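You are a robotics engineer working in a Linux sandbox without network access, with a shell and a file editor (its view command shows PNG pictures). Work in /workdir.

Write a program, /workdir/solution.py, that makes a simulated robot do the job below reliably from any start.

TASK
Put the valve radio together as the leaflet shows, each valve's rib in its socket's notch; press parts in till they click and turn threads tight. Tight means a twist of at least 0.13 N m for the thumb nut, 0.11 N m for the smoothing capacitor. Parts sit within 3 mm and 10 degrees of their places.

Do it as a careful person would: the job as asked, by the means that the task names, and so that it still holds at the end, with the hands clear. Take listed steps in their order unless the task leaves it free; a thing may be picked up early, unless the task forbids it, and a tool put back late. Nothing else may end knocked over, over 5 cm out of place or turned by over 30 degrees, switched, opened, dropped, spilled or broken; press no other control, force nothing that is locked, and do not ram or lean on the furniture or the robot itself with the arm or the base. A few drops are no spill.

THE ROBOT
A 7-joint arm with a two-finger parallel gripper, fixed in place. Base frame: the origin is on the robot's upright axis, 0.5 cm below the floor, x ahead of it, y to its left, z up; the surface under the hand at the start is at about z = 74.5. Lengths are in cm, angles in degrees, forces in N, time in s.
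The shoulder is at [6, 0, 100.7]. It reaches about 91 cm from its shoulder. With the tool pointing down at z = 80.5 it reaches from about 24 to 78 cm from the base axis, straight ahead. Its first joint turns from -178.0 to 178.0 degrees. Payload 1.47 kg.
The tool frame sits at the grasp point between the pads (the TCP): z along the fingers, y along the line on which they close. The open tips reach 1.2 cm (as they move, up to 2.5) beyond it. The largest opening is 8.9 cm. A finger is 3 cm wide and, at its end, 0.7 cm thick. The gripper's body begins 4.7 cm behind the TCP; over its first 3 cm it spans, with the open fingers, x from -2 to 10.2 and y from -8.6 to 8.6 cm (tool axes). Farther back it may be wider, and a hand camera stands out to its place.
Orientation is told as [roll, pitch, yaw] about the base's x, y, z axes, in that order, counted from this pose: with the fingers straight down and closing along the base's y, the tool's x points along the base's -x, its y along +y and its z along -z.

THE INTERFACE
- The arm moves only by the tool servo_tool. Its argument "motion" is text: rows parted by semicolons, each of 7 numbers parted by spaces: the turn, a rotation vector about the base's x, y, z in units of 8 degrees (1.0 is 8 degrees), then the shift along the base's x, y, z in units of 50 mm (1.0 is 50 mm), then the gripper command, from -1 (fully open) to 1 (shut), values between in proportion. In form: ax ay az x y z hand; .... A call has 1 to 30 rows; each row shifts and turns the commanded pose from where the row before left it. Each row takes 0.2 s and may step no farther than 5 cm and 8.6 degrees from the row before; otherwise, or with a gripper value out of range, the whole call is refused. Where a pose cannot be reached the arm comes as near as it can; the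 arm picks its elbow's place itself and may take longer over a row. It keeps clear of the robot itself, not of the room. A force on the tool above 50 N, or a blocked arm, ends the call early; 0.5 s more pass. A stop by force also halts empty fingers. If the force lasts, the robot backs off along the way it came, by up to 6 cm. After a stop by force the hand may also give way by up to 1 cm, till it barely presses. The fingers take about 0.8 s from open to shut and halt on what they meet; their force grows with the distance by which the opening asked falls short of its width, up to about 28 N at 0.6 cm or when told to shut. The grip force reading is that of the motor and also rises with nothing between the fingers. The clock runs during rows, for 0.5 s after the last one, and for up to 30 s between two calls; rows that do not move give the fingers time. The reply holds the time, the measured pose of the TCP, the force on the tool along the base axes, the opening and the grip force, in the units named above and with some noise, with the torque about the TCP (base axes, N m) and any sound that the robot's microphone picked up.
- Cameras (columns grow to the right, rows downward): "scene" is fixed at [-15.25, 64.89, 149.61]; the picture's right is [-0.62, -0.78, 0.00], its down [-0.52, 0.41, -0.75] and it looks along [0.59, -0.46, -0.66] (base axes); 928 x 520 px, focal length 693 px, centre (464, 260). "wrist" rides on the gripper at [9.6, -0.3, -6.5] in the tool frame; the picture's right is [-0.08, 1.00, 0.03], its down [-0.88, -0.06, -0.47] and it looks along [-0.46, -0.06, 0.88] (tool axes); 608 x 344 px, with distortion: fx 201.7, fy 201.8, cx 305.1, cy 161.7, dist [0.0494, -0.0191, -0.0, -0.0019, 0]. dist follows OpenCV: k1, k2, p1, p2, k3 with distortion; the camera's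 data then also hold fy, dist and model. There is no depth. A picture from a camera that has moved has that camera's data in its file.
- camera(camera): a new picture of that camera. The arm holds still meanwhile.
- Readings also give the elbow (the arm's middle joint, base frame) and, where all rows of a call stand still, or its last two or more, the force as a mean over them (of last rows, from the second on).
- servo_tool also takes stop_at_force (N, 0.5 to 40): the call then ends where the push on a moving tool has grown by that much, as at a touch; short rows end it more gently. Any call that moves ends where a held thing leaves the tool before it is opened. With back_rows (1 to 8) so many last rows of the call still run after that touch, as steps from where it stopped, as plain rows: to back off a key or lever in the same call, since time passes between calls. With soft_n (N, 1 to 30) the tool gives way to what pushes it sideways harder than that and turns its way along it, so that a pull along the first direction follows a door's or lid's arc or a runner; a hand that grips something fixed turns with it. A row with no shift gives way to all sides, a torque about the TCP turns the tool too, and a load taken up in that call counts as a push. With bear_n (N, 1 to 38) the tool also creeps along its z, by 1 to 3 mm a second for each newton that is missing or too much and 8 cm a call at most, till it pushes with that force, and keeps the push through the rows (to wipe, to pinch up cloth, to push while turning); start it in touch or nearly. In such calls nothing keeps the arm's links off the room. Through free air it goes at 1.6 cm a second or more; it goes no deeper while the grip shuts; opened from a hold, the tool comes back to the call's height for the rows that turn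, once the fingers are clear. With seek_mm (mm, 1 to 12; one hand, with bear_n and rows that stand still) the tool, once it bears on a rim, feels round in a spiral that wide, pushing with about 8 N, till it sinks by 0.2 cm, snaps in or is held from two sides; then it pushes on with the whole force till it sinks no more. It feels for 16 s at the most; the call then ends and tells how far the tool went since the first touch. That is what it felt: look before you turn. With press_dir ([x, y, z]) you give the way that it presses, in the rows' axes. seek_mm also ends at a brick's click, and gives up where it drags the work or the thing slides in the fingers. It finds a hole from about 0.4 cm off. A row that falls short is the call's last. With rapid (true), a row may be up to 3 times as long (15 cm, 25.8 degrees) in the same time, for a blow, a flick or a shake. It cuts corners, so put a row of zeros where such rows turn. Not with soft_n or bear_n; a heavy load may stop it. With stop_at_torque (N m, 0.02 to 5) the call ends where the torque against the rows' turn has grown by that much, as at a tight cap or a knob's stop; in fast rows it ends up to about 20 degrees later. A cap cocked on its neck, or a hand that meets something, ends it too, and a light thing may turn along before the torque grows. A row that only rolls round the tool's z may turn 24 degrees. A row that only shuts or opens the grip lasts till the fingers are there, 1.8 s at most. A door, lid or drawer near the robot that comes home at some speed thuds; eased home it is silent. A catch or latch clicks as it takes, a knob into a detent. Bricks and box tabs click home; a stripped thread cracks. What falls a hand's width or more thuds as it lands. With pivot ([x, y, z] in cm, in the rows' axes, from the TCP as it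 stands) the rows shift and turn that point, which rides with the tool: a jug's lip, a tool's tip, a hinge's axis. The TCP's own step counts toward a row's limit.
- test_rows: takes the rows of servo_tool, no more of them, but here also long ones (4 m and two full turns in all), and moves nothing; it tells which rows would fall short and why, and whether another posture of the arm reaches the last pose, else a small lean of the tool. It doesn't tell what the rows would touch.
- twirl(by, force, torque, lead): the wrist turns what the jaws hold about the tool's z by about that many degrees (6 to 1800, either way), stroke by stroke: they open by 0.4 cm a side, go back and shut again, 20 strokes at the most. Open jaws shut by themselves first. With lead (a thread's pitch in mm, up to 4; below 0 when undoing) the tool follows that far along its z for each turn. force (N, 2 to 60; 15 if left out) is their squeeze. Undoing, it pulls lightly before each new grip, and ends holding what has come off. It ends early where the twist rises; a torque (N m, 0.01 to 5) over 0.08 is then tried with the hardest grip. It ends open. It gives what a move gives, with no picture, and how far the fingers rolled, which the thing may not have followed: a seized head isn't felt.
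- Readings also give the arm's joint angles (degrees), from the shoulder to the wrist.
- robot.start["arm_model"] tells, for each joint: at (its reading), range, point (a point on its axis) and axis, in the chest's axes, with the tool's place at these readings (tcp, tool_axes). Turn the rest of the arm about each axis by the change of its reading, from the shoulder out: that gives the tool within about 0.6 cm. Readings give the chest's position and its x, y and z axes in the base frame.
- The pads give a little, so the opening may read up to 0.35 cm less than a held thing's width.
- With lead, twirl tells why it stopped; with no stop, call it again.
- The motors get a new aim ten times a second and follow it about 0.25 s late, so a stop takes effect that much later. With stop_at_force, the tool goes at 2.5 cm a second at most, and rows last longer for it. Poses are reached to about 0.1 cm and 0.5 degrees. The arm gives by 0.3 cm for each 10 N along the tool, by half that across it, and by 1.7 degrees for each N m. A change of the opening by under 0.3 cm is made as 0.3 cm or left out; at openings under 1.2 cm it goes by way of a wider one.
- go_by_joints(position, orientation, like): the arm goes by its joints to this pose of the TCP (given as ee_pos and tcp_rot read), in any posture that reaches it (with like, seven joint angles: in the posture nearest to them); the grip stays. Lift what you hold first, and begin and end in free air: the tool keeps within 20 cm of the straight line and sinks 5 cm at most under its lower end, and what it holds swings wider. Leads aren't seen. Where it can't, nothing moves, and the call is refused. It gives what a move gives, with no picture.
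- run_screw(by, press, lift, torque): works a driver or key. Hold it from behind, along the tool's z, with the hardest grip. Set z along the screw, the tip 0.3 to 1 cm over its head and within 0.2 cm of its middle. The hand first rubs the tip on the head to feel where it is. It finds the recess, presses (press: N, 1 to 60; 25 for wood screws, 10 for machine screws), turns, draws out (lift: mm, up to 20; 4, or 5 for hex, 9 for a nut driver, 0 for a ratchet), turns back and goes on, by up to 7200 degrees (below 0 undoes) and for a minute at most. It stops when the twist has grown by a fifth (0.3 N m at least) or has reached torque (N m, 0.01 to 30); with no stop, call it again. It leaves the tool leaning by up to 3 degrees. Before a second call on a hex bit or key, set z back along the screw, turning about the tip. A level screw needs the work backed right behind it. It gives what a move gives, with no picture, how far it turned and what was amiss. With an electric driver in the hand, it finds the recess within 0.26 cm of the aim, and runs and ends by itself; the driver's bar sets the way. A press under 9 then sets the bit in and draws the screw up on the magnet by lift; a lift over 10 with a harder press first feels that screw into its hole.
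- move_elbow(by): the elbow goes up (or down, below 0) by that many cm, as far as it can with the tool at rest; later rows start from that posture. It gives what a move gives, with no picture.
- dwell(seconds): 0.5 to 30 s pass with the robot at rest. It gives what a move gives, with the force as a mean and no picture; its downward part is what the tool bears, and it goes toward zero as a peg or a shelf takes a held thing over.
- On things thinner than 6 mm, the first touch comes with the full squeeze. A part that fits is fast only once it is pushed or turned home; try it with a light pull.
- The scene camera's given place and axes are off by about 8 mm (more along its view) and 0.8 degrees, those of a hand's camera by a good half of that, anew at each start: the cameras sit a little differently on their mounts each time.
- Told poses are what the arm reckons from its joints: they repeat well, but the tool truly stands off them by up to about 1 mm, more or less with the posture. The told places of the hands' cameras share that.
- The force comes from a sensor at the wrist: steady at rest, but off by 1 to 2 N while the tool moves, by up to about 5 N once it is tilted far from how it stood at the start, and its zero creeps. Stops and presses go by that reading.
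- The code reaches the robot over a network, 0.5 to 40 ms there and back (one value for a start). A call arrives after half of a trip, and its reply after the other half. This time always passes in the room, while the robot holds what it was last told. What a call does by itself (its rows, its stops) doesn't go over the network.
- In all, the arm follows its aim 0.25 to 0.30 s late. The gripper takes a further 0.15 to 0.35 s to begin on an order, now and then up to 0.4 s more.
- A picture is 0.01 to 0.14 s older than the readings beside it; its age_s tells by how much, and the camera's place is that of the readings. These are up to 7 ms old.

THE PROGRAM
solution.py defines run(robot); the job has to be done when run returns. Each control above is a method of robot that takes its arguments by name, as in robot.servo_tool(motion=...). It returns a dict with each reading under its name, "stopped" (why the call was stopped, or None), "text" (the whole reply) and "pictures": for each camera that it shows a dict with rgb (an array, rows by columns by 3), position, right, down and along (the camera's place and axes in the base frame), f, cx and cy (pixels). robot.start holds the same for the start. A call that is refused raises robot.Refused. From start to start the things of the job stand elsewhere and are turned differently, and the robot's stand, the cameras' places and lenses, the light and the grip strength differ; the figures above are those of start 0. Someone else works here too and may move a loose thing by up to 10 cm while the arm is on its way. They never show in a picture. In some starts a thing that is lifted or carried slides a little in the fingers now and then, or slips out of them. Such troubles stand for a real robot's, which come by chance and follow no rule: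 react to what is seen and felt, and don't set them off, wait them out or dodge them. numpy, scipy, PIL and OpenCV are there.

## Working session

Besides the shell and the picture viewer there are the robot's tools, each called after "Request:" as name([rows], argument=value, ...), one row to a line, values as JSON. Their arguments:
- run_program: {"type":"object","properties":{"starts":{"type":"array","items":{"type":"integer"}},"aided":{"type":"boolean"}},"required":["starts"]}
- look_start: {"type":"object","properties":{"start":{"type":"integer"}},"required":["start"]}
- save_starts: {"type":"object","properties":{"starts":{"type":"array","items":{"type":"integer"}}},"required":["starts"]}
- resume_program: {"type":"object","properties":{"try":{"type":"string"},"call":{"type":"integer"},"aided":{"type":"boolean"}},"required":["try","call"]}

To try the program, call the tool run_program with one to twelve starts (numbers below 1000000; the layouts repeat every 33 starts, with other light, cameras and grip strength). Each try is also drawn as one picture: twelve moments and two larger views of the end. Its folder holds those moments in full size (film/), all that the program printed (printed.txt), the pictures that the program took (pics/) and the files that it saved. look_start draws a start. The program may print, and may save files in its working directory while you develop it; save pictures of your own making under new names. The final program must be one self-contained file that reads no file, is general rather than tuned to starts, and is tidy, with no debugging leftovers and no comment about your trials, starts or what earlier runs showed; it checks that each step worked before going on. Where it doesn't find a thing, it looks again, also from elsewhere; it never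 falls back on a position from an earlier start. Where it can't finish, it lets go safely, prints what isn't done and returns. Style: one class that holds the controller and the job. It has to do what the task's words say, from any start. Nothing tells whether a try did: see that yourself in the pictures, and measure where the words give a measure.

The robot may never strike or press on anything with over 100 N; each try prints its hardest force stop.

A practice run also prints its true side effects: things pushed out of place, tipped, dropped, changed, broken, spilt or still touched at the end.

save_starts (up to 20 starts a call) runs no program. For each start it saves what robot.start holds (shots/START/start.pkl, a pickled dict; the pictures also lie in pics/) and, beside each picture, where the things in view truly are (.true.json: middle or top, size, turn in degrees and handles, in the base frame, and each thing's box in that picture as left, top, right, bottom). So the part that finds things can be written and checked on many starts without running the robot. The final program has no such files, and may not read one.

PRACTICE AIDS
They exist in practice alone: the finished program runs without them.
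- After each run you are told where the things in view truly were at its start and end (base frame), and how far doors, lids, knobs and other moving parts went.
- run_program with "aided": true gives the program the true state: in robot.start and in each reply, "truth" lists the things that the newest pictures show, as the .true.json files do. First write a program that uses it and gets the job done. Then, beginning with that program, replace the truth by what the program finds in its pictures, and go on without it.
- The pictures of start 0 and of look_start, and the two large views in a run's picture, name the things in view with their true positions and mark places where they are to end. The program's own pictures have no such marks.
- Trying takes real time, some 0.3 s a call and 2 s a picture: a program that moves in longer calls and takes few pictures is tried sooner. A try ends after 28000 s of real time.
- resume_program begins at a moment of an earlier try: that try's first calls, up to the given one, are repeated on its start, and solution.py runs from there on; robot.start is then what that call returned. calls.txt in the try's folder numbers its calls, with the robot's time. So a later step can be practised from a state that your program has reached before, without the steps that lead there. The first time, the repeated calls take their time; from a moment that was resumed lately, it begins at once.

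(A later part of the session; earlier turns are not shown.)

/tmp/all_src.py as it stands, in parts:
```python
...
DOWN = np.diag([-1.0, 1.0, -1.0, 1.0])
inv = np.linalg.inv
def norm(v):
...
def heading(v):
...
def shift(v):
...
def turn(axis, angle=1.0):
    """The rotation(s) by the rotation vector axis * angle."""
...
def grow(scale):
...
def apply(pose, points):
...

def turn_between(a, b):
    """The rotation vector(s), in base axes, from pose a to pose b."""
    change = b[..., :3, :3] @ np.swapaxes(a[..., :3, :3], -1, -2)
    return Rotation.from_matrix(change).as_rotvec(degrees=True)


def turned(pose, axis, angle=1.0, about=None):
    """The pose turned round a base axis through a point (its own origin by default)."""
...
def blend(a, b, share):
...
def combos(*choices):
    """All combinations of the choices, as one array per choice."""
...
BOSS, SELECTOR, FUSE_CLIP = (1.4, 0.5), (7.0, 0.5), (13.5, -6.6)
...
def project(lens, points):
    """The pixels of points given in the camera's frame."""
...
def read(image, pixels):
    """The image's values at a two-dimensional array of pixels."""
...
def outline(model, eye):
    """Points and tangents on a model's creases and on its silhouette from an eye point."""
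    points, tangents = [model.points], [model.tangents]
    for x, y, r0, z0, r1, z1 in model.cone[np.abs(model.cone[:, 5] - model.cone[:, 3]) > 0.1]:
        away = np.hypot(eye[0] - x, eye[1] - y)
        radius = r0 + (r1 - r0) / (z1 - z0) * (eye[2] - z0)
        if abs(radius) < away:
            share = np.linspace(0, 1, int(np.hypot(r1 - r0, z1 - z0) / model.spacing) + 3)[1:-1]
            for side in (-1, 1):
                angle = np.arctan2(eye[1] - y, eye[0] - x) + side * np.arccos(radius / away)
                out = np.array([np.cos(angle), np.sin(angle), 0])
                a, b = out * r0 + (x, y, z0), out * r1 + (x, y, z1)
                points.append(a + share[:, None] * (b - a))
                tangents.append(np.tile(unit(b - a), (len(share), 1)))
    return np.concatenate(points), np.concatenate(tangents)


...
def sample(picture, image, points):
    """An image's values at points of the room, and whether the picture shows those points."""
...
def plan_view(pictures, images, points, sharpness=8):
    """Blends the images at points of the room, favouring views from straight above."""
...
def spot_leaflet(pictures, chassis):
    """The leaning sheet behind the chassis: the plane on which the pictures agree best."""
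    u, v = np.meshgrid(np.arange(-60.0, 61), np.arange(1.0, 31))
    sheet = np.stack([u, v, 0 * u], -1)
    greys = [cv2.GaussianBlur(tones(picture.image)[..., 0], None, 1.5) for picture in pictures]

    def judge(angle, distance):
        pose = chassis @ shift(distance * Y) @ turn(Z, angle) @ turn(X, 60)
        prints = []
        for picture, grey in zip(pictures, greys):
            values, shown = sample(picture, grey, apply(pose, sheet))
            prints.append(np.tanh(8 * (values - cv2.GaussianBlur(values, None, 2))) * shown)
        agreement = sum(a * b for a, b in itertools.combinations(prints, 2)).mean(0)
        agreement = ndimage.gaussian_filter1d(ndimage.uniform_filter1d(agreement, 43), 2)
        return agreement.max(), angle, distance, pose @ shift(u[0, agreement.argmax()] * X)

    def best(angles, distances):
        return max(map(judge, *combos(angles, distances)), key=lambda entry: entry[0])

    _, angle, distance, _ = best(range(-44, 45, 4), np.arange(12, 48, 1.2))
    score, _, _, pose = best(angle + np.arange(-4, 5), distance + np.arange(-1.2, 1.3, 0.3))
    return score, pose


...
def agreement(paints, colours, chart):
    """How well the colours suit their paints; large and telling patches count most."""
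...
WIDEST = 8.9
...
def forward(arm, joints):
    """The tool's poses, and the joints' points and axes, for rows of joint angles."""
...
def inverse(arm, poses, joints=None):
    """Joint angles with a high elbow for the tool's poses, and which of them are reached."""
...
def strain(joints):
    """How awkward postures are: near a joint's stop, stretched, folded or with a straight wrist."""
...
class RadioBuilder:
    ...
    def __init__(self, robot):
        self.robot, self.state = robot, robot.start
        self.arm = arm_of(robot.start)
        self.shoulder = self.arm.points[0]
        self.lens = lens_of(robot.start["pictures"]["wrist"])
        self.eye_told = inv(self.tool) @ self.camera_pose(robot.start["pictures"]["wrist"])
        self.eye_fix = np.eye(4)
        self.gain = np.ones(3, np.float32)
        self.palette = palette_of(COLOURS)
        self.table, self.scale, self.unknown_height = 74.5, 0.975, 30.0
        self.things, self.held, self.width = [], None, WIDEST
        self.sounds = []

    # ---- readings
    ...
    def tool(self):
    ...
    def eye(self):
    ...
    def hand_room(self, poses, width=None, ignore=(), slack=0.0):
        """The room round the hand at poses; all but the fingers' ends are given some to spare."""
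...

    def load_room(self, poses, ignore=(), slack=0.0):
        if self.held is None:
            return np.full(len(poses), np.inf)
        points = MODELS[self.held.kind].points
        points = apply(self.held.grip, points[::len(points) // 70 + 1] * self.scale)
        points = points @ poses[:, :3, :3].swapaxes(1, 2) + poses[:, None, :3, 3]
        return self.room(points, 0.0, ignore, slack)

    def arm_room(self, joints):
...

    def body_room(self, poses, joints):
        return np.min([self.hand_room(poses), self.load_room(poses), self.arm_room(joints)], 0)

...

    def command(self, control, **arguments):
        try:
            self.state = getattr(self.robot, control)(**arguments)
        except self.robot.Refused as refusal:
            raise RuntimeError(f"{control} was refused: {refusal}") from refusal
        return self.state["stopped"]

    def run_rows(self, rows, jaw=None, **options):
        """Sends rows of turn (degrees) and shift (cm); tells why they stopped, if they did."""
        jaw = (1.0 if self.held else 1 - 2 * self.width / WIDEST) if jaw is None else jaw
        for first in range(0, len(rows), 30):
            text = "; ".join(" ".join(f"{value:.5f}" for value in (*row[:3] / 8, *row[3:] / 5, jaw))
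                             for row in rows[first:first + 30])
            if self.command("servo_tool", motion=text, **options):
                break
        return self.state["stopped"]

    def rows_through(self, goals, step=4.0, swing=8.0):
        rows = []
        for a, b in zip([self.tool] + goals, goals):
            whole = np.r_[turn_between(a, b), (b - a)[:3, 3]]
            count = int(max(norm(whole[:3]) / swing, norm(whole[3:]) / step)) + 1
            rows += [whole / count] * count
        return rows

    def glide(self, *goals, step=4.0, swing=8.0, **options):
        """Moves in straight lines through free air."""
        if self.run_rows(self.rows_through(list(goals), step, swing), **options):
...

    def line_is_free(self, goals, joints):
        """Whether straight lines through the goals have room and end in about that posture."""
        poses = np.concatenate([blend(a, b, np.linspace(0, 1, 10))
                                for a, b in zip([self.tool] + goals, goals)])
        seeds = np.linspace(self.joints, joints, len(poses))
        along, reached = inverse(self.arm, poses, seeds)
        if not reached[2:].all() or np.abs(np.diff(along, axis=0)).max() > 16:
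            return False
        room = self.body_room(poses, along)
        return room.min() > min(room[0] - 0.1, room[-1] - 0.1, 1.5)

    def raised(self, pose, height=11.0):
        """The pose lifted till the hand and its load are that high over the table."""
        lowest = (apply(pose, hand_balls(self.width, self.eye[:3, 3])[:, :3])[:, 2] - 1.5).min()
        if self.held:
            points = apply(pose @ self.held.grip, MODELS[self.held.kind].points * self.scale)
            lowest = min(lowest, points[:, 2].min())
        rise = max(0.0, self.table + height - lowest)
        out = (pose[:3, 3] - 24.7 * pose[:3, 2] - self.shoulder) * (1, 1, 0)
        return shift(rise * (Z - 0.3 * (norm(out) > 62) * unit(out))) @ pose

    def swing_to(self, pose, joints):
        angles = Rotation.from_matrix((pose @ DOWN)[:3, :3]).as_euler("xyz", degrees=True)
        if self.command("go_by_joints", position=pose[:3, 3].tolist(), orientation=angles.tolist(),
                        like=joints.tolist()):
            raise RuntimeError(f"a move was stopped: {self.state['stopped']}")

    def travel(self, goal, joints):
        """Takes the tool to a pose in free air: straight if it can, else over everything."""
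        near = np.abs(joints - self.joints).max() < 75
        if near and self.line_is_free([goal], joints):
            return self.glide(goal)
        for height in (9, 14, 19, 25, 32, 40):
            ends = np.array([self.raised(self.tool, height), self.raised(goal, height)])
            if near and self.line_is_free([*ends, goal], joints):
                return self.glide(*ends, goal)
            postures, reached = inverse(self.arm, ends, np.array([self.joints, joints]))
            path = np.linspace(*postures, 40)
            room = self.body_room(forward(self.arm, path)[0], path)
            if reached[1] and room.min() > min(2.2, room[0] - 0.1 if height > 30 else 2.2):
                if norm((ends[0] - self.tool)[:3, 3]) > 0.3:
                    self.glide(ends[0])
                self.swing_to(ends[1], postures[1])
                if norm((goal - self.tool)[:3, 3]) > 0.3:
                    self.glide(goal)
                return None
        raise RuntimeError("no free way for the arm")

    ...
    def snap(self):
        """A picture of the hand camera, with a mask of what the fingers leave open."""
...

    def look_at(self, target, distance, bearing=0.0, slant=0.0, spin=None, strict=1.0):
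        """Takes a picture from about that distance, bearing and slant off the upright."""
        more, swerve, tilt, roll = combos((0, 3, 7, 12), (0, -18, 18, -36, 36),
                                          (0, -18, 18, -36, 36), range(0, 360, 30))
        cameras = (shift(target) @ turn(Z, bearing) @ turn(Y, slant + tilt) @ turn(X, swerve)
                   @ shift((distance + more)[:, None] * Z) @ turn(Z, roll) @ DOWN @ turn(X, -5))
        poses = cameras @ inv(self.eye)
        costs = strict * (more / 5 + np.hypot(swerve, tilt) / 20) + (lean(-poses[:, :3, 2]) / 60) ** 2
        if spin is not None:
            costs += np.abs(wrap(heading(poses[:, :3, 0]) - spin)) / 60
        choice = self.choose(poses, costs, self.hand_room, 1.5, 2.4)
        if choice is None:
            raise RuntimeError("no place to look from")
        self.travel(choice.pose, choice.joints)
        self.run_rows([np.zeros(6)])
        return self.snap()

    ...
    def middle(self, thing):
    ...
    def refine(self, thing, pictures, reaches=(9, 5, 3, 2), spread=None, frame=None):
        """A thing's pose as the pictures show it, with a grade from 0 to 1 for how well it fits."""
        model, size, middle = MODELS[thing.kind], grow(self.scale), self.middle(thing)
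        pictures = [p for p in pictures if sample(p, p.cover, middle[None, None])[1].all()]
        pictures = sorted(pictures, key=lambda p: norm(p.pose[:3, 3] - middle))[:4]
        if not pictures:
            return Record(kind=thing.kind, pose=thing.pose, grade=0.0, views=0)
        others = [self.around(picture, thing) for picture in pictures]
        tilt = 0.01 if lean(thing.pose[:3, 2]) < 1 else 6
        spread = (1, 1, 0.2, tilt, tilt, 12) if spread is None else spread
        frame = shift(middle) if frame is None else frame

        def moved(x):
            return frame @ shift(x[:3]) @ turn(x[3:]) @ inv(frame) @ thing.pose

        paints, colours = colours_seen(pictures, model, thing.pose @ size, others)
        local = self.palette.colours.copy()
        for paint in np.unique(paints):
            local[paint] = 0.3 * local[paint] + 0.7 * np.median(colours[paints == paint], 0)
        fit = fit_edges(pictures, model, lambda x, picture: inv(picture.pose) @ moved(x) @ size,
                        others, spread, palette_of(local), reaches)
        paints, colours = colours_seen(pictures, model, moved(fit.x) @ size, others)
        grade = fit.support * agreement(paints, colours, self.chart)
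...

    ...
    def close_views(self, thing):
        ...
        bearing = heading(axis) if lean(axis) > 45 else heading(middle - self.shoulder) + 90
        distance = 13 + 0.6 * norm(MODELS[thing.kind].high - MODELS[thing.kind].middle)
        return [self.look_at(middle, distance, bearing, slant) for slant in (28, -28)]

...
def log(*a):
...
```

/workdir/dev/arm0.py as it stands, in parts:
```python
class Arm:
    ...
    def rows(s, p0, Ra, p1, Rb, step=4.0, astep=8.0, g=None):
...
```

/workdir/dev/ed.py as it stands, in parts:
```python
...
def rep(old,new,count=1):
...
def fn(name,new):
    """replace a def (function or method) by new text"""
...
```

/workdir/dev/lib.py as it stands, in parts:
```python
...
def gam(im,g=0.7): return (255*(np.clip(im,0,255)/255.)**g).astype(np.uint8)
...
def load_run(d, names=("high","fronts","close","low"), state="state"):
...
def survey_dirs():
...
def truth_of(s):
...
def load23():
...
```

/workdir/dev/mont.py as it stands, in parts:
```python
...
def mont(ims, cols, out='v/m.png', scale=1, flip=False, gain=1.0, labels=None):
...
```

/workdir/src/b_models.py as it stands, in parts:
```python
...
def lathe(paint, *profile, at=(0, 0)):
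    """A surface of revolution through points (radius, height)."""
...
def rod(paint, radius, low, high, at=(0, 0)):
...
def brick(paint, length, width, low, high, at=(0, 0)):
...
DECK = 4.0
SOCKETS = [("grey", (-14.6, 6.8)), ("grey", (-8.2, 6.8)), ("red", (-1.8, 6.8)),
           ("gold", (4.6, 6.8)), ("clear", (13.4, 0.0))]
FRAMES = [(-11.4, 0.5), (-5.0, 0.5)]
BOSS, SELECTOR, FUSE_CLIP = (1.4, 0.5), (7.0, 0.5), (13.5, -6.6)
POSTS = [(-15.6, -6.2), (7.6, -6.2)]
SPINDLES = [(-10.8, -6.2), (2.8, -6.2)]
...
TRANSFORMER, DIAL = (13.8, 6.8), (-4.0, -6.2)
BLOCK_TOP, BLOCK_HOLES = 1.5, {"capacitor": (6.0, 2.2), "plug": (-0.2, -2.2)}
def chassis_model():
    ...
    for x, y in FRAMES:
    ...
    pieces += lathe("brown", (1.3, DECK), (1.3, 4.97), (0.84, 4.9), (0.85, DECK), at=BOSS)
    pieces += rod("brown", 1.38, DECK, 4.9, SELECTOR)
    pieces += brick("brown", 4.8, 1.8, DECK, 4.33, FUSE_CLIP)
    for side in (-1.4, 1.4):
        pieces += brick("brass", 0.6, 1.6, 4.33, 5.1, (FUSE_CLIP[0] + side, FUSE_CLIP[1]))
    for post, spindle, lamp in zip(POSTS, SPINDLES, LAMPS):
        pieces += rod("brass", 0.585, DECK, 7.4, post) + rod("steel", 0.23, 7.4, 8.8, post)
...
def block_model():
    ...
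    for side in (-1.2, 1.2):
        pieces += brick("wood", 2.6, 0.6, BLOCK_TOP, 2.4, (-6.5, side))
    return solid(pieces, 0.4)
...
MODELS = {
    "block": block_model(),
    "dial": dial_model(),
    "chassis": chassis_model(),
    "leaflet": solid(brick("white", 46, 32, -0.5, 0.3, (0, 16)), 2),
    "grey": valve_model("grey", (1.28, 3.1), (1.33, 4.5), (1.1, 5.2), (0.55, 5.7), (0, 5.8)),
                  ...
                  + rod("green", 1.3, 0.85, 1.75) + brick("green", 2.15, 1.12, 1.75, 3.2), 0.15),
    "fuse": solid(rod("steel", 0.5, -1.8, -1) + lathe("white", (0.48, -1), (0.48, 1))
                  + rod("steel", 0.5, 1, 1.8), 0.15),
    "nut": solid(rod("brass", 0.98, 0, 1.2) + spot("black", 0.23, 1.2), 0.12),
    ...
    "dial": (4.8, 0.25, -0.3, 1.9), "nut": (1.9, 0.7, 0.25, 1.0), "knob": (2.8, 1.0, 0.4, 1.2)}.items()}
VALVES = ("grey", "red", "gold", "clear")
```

View /workdir/v/m.png

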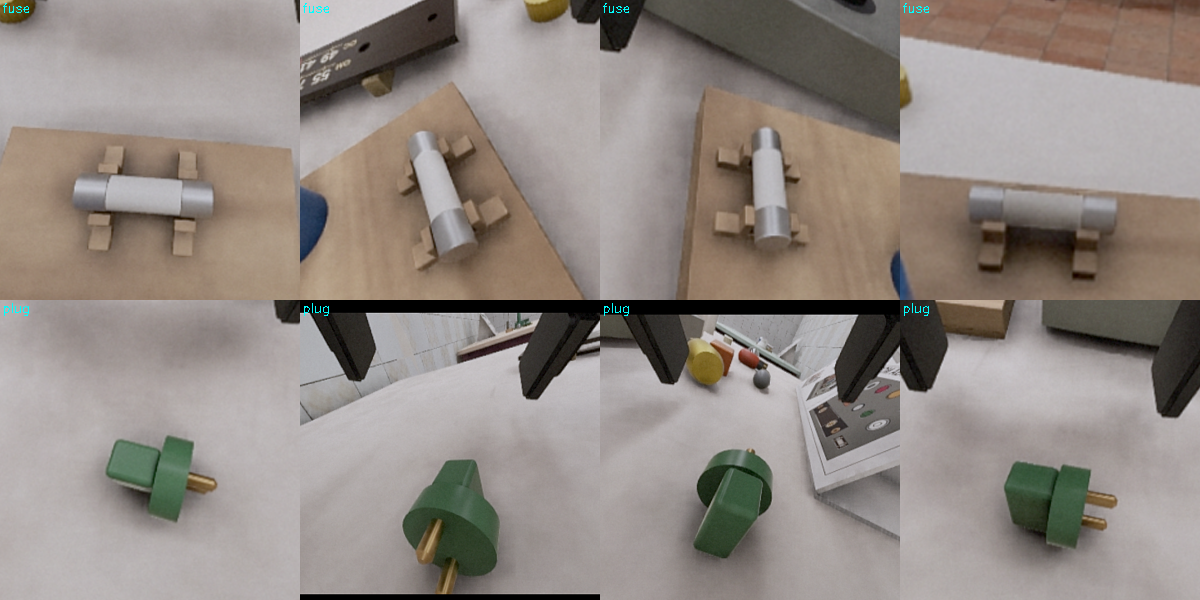

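```bash
cd /workdir && cat > /tmp/a.py <<'EOF'
exec(open('/workdir/dev/lib.py').read())
from scipy.optimize import minimize
b,P=load23()
def frame(p,pt,half,size=300):
    c=project(p.lens,apply(inv(p.pose),pt)); h=half*200/apply(inv(p.pose),pt)[2]; sc=size/2/h
    return np.array([[-sc,0,size/2+c[0]*sc],[0,-sc,size/2+c[1]*sc]])
pt=apply(b.chassis.pose,np.array([*FUSE_CLIP,4.6])*b.scale); half=3.2
C=b.chassis.pose@grow(b.scale)@shift([*FUSE_CLIP,0])
def tri(obs,x0):
    f=lambda x:sum(np.sum((frame(P[k],pt,half)@[*project(P[k].lens,apply(inv(P[k].pose)@C,x)),1]-np.array(px))**2,1).min() for k,px in obs.items())
    r=minimize(f,x0); return r.x,round(np.sqrt(r.fun/len(obs)),1)
J={'ch2_3':[(92,163),(82,101),(205,97),(236,155)],'ch2_2':[(161,205),(77,200),(134,72),(200,77)],'ch2_0':[(228,150),(189,210),(117,76),(76,125)],'ch2_1':[(194,187),(119,179),(113,90),(179,92)]}
for x in(-1.4,1.4):
  for y in(-.65,.65): print('jaw',tri(J,[x,y,5.1]))
  print('saddle',tri({'ch2_3':[(86,143),(215,138)],'ch2_2':[(122,216),(168,86)],'ch2_0':[(204,185),(103,106)],'ch2_1':[(155,205),(145,100)]},[x,0,4.5]))
  print('stop',tri({'ch2_3':[(50,132),(253,124)],'ch2_2':[(105,250),(176,52)],'ch2_0':[(238,202),(72,79)],'ch2_1':[(157,219),(145,66)]},[x*1.45,0,5.1]))
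ps=[P['fuse_%d'%i] for i in range(4)]
A=sum(np.eye(3)-np.outer(p.pose[:3,2],p.pose[:3,2]) for p in ps); pt=np.linalg.solve(A,sum((np.eye(3)-np.outer(p.pose[:3,2],p.pose[:3,2]))@p.pose[:3,3] for p in ps)); half=4
c=np.array([0,0,0.]); C=shift(pt)
ends=[tri({'fuse_0':[a],'fuse_1':[b_],'fuse_2':[c_],'fuse_3':[d]},[0,0,0]) for a in [(76,192),(213,200)] for b_ in [(121,142),(160,243)] for c_ in [(166,138),(172,238)] for d in [(70,206),(215,214)]]
ends=sorted(ends,key=lambda e:e[1])[:2]; print(ends); e0,e1=ends[0][0]+pt,ends[1][0]+pt
C=shift([*((e0+e1)/2)[:2],b.table])@turn(Z,heading(e1-e0))@grow(b.scale); print(apply(inv(C),[e0,e1]))
K={'fuse_0':[(108,168),(187,172),(99,219),(185,224)],'fuse_1':[(105,164),(145,148),(162,208),(125,240)],'fuse_2':[(145,153),(187,160),(147,217),(192,223)],'fuse_3':[(94,227),(187,233),(98,200),(187,205)]}
B={'fuse_0':[(113,156),(188,160),(99,240),(184,244)],'fuse_1':[(105,182),(161,146),(190,210),(122,255)],'fuse_2':[(128,156),(193,170),(127,222),(200,234)],'fuse_3':[(91,255),(186,262)]}
for x in(-1,1):
  for y in(-1,1): print('chock',tri(K,[x,y*.65,2.3]),'bar',tri(B,[x,y*1.1,2]))
EOF
python3 /tmp/a.py
```

```text
calibrate 0.79 [-0.01  0.02  0.01 -0.07  0.   -0.04 -0.07  0.38  0.21  0.05 -0.23] [0.02 0.01 0.07 0.09 0.   0.04 0.07 0.05 0.18 0.13 0.1 ]
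jaw (array([-1.38, -0.68,  5.27]), np.float64(3.3))
jaw (array([-1.4 ,  0.75,  5.26]), np.float64(1.6))
saddle (array([-1.41,  0.02,  4.79]), np.float64(3.6))
stop (array([-2.11,  0.06,  5.2 ]), np.float64(3.0))
jaw (array([ 1.37, -0.71,  5.25]), np.float64(4.2))
jaw (array([1.33, 0.71, 5.2 ]), np.float64(5.8))
saddle (array([ 1.35, -0.03,  4.84]), np.float64(3.4))
stop (array([ 2.07, -0.02,  5.26]), np.float64(3.5))
[(array([ 1.99, -0.71, -1.13]), np.float64(3.0)), (array([-0.38,  1.91, -1.05]), np.float64(3.6))]
[[-1.88  0.    2.5 ]
 [ 1.88  0.    2.58]]
chock (array([-1.22, -0.7 ,  2.5 ]), np.float64(2.4)) bar (array([-1.23, -1.23,  1.93]), np.float64(1.0))
chock (array([-1.2 ,  0.65,  2.23]), np.float64(3.2)) bar (array([-1.29,  0.75,  0.79]), np.float64(21.9))
chock (array([ 1.2 , -0.76,  2.51]), np.float64(2.1)) bar (array([ 1.24, -1.26,  1.96]), np.float64(1.0))
chock (array([1.14, 0.56, 2.41]), np.float64(5.5)) bar (array([ 0.81,  0.75, -0.32]), np.float64(21.3))
```

```bash
cd /workdir && cat > /tmp/a.py <<'EOF'
exec(open('/workdir/dev/lib.py').read())
R={}
for s in range(33):
    for t in truth_of(s): R.setdefault(t['kind'],[]).append((round(float(np.hypot(t['centre'][0]-6,t['centre'][1]))),s))
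for k,v in R.items(): v=sorted(v); print(k,len(v),v[:3],v[-5:])
b,P=load_run('runs/009_start1',())
for h in (2,6,10):
    r=np.arange(10,80.); ps=shift(np.c_[6+r,0*r,0*r+74.5+h])@turn(Z,180)@DOWN; j,ok=inverse(b.arm,ps); print(h,r[ok][[0,-1]])
print(b.arm.range.T)
EOF
python3 /tmp/a.py; cat dev/plans.py | head -30
```

```text
chassis 33 [(30, 22), (32, 12), (36, 20)] [(45, 8), (46, 14), (46, 23), (48, 1), (52, 10)]
shield 66 [(35, 18), (35, 26), (40, 20)] [(74, 21), (76, 6), (76, 8), (76, 11), (78, 8)]
dial 33 [(38, 30), (39, 28), (42, 0)] [(64, 10), (65, 18), (66, 27), (68, 1), (68, 20)]
grey 66 [(19, 20), (23, 21), (25, 28)] [(73, 16), (74, 11), (76, 28), (77, 26), (84, 7)]
red 33 [(38, 5), (46, 14), (46, 20)] [(72, 23), (73, 9), (73, 10), (73, 13), (83, 30)]
gold 33 [(24, 16), (27, 6), (30, 2)] [(70, 10), (71, 7), (74, 1), (79, 11), (82, 13)]
clear 33 [(30, 5), (43, 29), (44, 14)] [(76, 23), (76, 27), (80, 8), (82, 17), (83, 10)]
can 66 [(23, 3), (29, 0), (32, 7)] [(74, 29), (77, 14), (78, 6), (81, 25), (82, 1)]
knob 66 [(22, 28), (23, 2), (26, 16)] [(75, 10), (75, 32), (78, 23), (79, 19), (80, 30)]
nut 66 [(21, 19), (22, 3), (22, 19)] [(67, 14), (71, 26), (72, 18), (76, 25), (79, 15)]
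capacitor 33 [(21, 30), (27, 5), (28, 7)] [(61, 25), (62, 27), (65, 17), (66, 18), (71, 14)]
2 [24. 72.]
6 [23. 72.]
10 [21. 71.]
[[-175. -116. -175.   -3. -175.  -95. -175.]
 [ 175.  118.  175.  181.  175.  178.  175.]]
exec(open('/workdir/dev/lib.py').read())
ims=[];L=[]
for s,d in list(survey_dirs().items())[int(sys.argv[1]):int(sys.argv[2])]:
    b,P=load_run(d)
    u,v=np.meshgrid(np.arange(-62,62,0.15),np.arange(34,-24,-0.15))
    pts=apply(b.chassis.pose,np.stack([u,v,0*u+1.5],-1))
    ims.append(gam(plan_view(P['low'],[p.image for p in P['low']],pts,30)[0],1.0));L.append(s)
mont(ims,2,labels=L)
```

```bash
cd /workdir && cat > /tmp/e.py <<'EOF'
exec(open('/workdir/dev/ed.py').read())
# ---- models
rep('''    for side in (-1.4, 1.4):
        pieces += brick("brass", 0.6, 1.6, 4.33, 5.1, (FUSE_CLIP[0] + side, FUSE_CLIP[1]))
''','''    for side in (-1, 1):
        x, y = FUSE_CLIP
        pieces += brick("brass", 0.6, 1.2, 4.33, 4.8, (x + 1.38 * side, y))
        pieces += brick("brass", 0.22, 0.8, 4.33, 5.23, (x + 2.09 * side, y))
        for end in (-1.38, 1.38):
            pieces += brick("brass", 0.6, 0.26, 4.33, 5.25, (x + end, y + 0.71 * side))
''')
rep('''pieces += brick("wood", 2.6, 0.6, BLOCK_TOP, 2.4, (-6.5, side))''','''pieces += brick("wood", 3.0, 0.6, BLOCK_TOP, 1.95, (-6.5, side))''')
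rep('''    pieces += rod("brown", 1.38, DECK, 4.9, SELECTOR)
''','''    pieces += rod("brown", 1.38, DECK, 4.9, SELECTOR)
''')
s=open('/workdir/src/b_models.py').read()
s=s[:s.index('\n\n\nKIT = ')].rstrip()+'''
VALVES = ("grey", "red", "gold", "clear")
# The leaflet's steps: a part's kind, and its place on the chassis.
STEPS = ([(kind, (*at, DECK)) for kind, at in SOCKETS]
         + [("shield", (*at, DECK)) for kind, at in SOCKETS if kind == "grey"]
         + [("can", (*at, DECK)) for at in FRAMES]
         + [("capacitor", (*BOSS, 4.05)), ("fuse", (*FUSE_CLIP, 5.3)), ("plug", (*SELECTOR, 4.05))]
         + [("dial", (*DIAL, 7.4))] + [("nut", (*at, 7.9)) for at in POSTS]
         + [("knob", (*at, 8.1)) for at in SPINDLES])
KIT = ["block"] + [kind for kind, _ in STEPS]
LARGE = ("block", "dial")
# The ways in which a part can rest, other than upright: its tilt and its roll about its own axis.
LYING = {"grey": [(89, 0)], "red": [(87, 0)], "gold": [(89, 0)], "clear": [(84, 0)],
         "can": [(90, 0)], "capacitor": [(90, 0)], "fuse": [(90, 0)],
         "plug": [(95, 0), (95, 45), (95, 90), (95, 135), (117, 0), (34, 0)]}
LEAST_GRADE = {"fuse": 0.25, "clear": 0.3}
# How each part is handled: its width between the pads, the height on it of a grip from the side,
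# the height of the finger tips in a grip from above, how deep it goes into its seat, and the
# least turn after which it fits its seat again.
HANDLING = {kind: Record(**dict(zip(("width", "side", "tips", "entry", "repeat"), figures)))
            for kind, *figures in [
                ("grey", 2.65, 3.9, 3.0, 1.16, 360), ("red", 3.0, 4.5, 3.6, 1.16, 360),
                ("gold", 3.3, 5.0, 4.3, 1.16, 360), ("clear", 3.6, 5.2, 4.6, 1.16, 360),
                ("shield", 3.77, 5.0, 4.4, 5.8, 20), ("can", 3.0, 4.4, 4.0, 0.82, 90),
                ("capacitor", 2.8, 5.0, 4.7, 0.92, 20), ("fuse", 3.7, 0.0, -0.05, 0.5, 180),
                ("plug", 2.6, 1.3, 1.95, 0.85, 180), ("dial", 4.8, 0.25, -0.3, 1.9, 360),
                ("nut", 1.9, 0.7, 0.25, 0.9, 20), ("knob", 2.8, 1.0, 0.4, 1.2, 20)]}
TIGHT = {"nut": 0.13, "capacitor": 0.11}


def resting(kind, tilt=0, roll=0):
    """A part's pose at rest, with its middle over the origin."""
    model, pose = MODELS[kind], turn(X, tilt) @ turn(Z, roll)
    return shift([*-apply(pose, model.middle)[:2], -apply(pose, model.points)[:, 2].min()]) @ pose


'''
open('/workdir/src/b_models.py','w').write(s)
rep("KIT[:2]","LARGE",0)
rep('''rod("steel", 0.5, -1.8, -1) + lathe("white", (0.48, -1), (0.48, 1))
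                  + rod("steel", 0.5, 1, 1.8)''','''rod("steel", 0.5, -1.85, -1) + lathe("white", (0.48, -1), (0.48, 1))
                  + rod("steel", 0.5, 1, 1.85)''')
# ---- motion
rep('''        self.sounds = []
''','''        self.aim, self.sounds = self.tool, ""
''')
fn('body_room','''
    def body_room(self, poses, joints, slack=0.0):
        return np.min([self.hand_room(poses, slack=slack), self.load_room(poses, slack),
                       self.arm_room(joints)], 0)
''')
rep('def load_room(self, poses, ignore=(), slack=0.0):','def load_room(self, poses, slack):')
rep('return self.room(points, 0.0, ignore, slack)','return self.room(points, 0.0, slack=slack)')
fn('choose','''
    def choose(self, poses, costs, room_of, need, wish=1.5, back=0.0, spare_roll=0.0):
        """The cheapest of the tool's poses that has room and is within reach, or None.

        The arm must also be able to draw back from it, and to roll on, by as much as is asked.
        """
        best, order = None, np.argsort(costs)
        for first in range(0, len(order), 150):
            batch = order[first:first + 150]
            if costs[batch[0]] >= (best.cost if best else np.inf):
                break
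            room = room_of(poses[batch])
            batch, room = batch[room > need], room[room > need]
            if not len(batch):
                continue
            joints, reached = inverse(self.arm, poses[batch])
            if back:
                reached &= inverse(self.arm, poses[batch] @ shift(-back * Z), joints)[1]
            reached &= (self.arm_room(joints) > 0.5) & (joints[:, 6] + spare_roll < 165)
            total = costs[batch] + strain(joints) + np.abs(joints - self.joints).max(1) / 300
            total += np.where(reached, 2 * np.clip((wish - room) / (wish - need), 0, 1) ** 2, np.inf)
            at = total.argmin()
            if total[at] < (best.cost if best else np.inf):
                best = Record(index=batch[at], pose=poses[batch[at]], joints=joints[at], cost=total[at])
        return best
''')
fn('command','''
    def command(self, control, **arguments):
        """Runs one of the robot's controls; tells why it was stopped, if it was."""
        try:
            self.state = getattr(self.robot, control)(**arguments)
        except self.robot.Refused as refusal:
            raise RuntimeError(f"{control} was refused: {refusal}") from refusal
        self.aim = self.tool
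        self.sounds += str(self.state.get("heard") or "")
        return self.state["stopped"]
''')
fn('run_rows','''
    def run_rows(self, rows, jaw=None, **options):
        """Sends rows of turn (degrees) and shift (cm); tells why they stopped, if they did."""
        jaw = (1.0 if self.held else 1 - 2 * self.width / WIDEST) if jaw is None else jaw
        aim = self.aim
        for first in range(0, len(rows), 30):
            text = "; ".join(" ".join(f"{value:.5f}" for value in (*row[:3] / 8, *row[3:] / 5, jaw))
                             for row in rows[first:first + 30])
            if self.command("servo_tool", motion=text, **options):
                return self.state["stopped"]
        for row in rows:
            aim = shift(row[3:]) @ turned(aim, row[:3])
        # Rows count from the commanded pose, round which the readings scatter.
        if distance(aim, self.tool) < 0.2 and norm(turn_between(aim, self.tool)) < 1:
            self.aim = blend(aim, self.tool, 0.3)
        return None

    def stay(self, count=1, **options):
        return self.run_rows([np.zeros(6)] * count, **options)
''')
rep('''for a, b in zip([self.tool] + goals, goals):
            whole''','''for a, b in zip([self.aim] + goals, goals):
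            whole''')
rep('''def turn_between(a, b):''','''def distance(a, b):
    return norm((a - b)[..., :3, 3])


def turn_between(a, b):''')
fn('line_is_free','''
    def way_is_free(self, legs):
        """Whether legs of joint angles have room, and keep over loose things away from the ends."""
        joints = np.concatenate(legs)
        poses = forward(self.arm, joints)[0]
        room = self.body_room(poses, joints)
        need = np.min([room[end] - 0.25 + distance(poses, poses[end]) / 12 for end in (0, -1)], 0)
        abroad = np.min([norm((poses - poses[end])[:, :2, 3]) for end in (0, -1)], 0) > 9
        if abroad.any() and self.body_room(poses[abroad], joints[abroad], -7).min() < 0:
            return False
        return np.all(room > np.minimum(need, 1.8))

    def can_glide(self, goals, joints):
        """Whether straight lines through the goals have room and end in about that posture."""
        poses = np.concatenate([blend(a, b, np.linspace(0, 1, 12))
                                for a, b in zip([self.tool] + goals, goals)])
        along, reached = inverse(self.arm, poses, np.linspace(self.joints, joints, len(poses)))
        smooth = reached[2:].all() and np.abs(np.diff(along, axis=0)).max() < 14
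        return smooth and self.way_is_free([along])
''')
fn('swing_to','''
    def lifts(self, pose, joints):
        """Postures, from low to high, by way of which the arm can come to a pose or leave it."""
        poses = np.array([self.raised(pose, height) for height in (9, 14, 20, 28)])
        postures, reached = inverse(self.arm, poses, joints)
        reared = [joints - (0, angle, 0, 0, 0, 0, 0) for angle in (10, 22, 40)]
        return [joints, *postures[reached], *reared, np.r_[joints[0], 0, 0, 95, joints[4:]]]

    def swing(self, a, b):
        """Goes from one posture to another, in parts if the tool would swing wide or sag."""
        poses = forward(self.arm, np.linspace(a, b, 9))[0]
        places = poses[:, :3, 3]
        if (norm(places - np.linspace(places[0], places[-1], 9)).max() > 13
                or places[:, 2].min() < places[[0, -1], 2].min() - 3):
            self.swing(a, (a + b) / 2)
            self.swing((a + b) / 2, b)
        elif np.abs(a - b).max() > 0.5:
            angles = Rotation.from_matrix((poses[-1] @ DOWN)[:3, :3]).as_euler("xyz", degrees=True)
            if self.command("go_by_joints", position=places[-1].tolist(),
                            orientation=angles.tolist(), like=b.tolist()):
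                raise RuntimeError(f"a move was stopped: {self.state['stopped']}")
            if np.abs(self.joints - b).max() > 15: log("POSTURE", b, self.joints)  #dev
''')
fn('travel','''
    def travel(self, goal, joints):
        """Takes the tool to a pose in free air, in about that posture: straight or over everything."""
        joints = inverse(self.arm, goal[None], joints)[0][0]
        if np.abs(joints - self.joints).max() < 75:
            for height in (0, 9, 15):
                goals = [self.raised(self.tool, height), self.raised(goal, height), goal]
                if self.can_glide(goals, joints):
                    return self.glide(*goals[0 if height else 2:])
        routes = np.array([(self.joints, a, b, joints) for a, b in itertools.product(
            self.lifts(self.tool, self.joints), self.lifts(goal, joints))])
        for route in routes[np.argsort(norm(np.diff(routes, axis=1)).sum(1))]:
            legs = list(zip(route, route[1:]))
            if self.way_is_free([np.linspace(a, b, int(norm(a - b) / 4) + 2) for a, b in legs]):
                for a, b in legs:
                    self.swing(a, b)
                return None
        raise RuntimeError("no free way for the arm")
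''')
rep('def raised(self, pose, height=11.0):','def raised(self, pose, height):')
rep('''def look_at(self, target, distance, bearing=0.0, slant=0.0, spin=None, strict=1.0):''','''def look_at(self, target, away, bearing=0.0, slant=0.0, spin=None):''')
rep('shift((distance + more)','shift((away + more)')
rep('costs = strict * (more / 5 + np.hypot(swerve, tilt) / 20) + ','costs = more / 5 + np.hypot(swerve, tilt) / 20 + ')
rep('''        self.run_rows([np.zeros(6)])
        return self.snap()''','''        self.stay()
        return self.snap()''')
rep('def judge(angle, distance):\n        pose = chassis @ shift(distance * Y)','def judge(angle, gap):\n        pose = chassis @ shift(gap * Y)')
rep('return agreement.max(), angle, distance, pose','return agreement.max(), angle, gap, pose')
rep('''def best(angles, distances):
        return max(map(judge, *combos(angles, distances))''','''def best(angles, gaps):
        return max(map(judge, *combos(angles, gaps))''')
rep('_, angle, distance, _ = best','_, angle, gap, _ = best'); rep('distance + np.arange(-1.2','gap + np.arange(-1.2')
rep('''        distance = 13 + 0.6 * norm(MODELS[thing.kind].high - MODELS[thing.kind].middle)
        return [self.look_at(middle, distance, bearing''','''        away = 13 + 0.6 * norm(MODELS[thing.kind].high - MODELS[thing.kind].middle)
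        return [self.look_at(middle, away, bearing''')
rep('''        pictures = [p for p in pictures if sample(p, p.cover, middle[None, None])[1].all()]
''','''        if len(pictures) > 1:
            pictures = [p for p in pictures if sample(p, p.cover, middle[None, None])[1].all()]
''')
EOF
python3 /tmp/e.py; cat > /tmp/a.py <<'EOF'
exec(open('/workdir/dev/lib.py').read())
b,P=load_run('runs/009_start1',()); print(b.arm.axes[6], b.arm.tool[:3,2])
b,P=load23(); t=[t for t in truth_of(23) if t['kind']=='dial'][0]; print(t)
ims=[]
for s,d in list(survey_dirs().items())[:12]:
    b,P=load_run(d,('low',)); t=[t for t in truth_of(s) if t['kind']=='dial'][0]
    pose=shift(t['centre'])@turn(Z,t['turn'] if 'turn' in t else t['yaw'])@grow(b.scale)
    u,v=np.meshgrid(np.arange(-14,14,0.05),np.arange(3.2,-3.2,-0.05)); pts=apply(pose,np.stack([u,v,0*u+.25],-1))
    ims.append(gam(plan_view(P['low'],[p.image for p in P['low']],pts,60)[0]))
mont(ims,2)
EOF
rm -f v/m.png; python3 /tmp/a.py
```

```text
[ 0.  0. -1.] [ 0.  0. -1.]
calibrate 0.79 [-0.01  0.02  0.01 -0.07  0.   -0.04 -0.07  0.38  0.21  0.05 -0.24] [0.02 0.01 0.06 0.09 0.   0.04 0.07 0.05 0.18 0.13 0.1 ]
{'name': 'dial plate', 'centre': [66.8, 2.5, 75.1], 'size': [24.5, 4.5, 0.5], 'yaw': 20.0, 'tilt': 0, 'foot_top_z': [74.8, 75.3], 'box': [184, 181, 257, 273], 'kind': 'dial'}
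```

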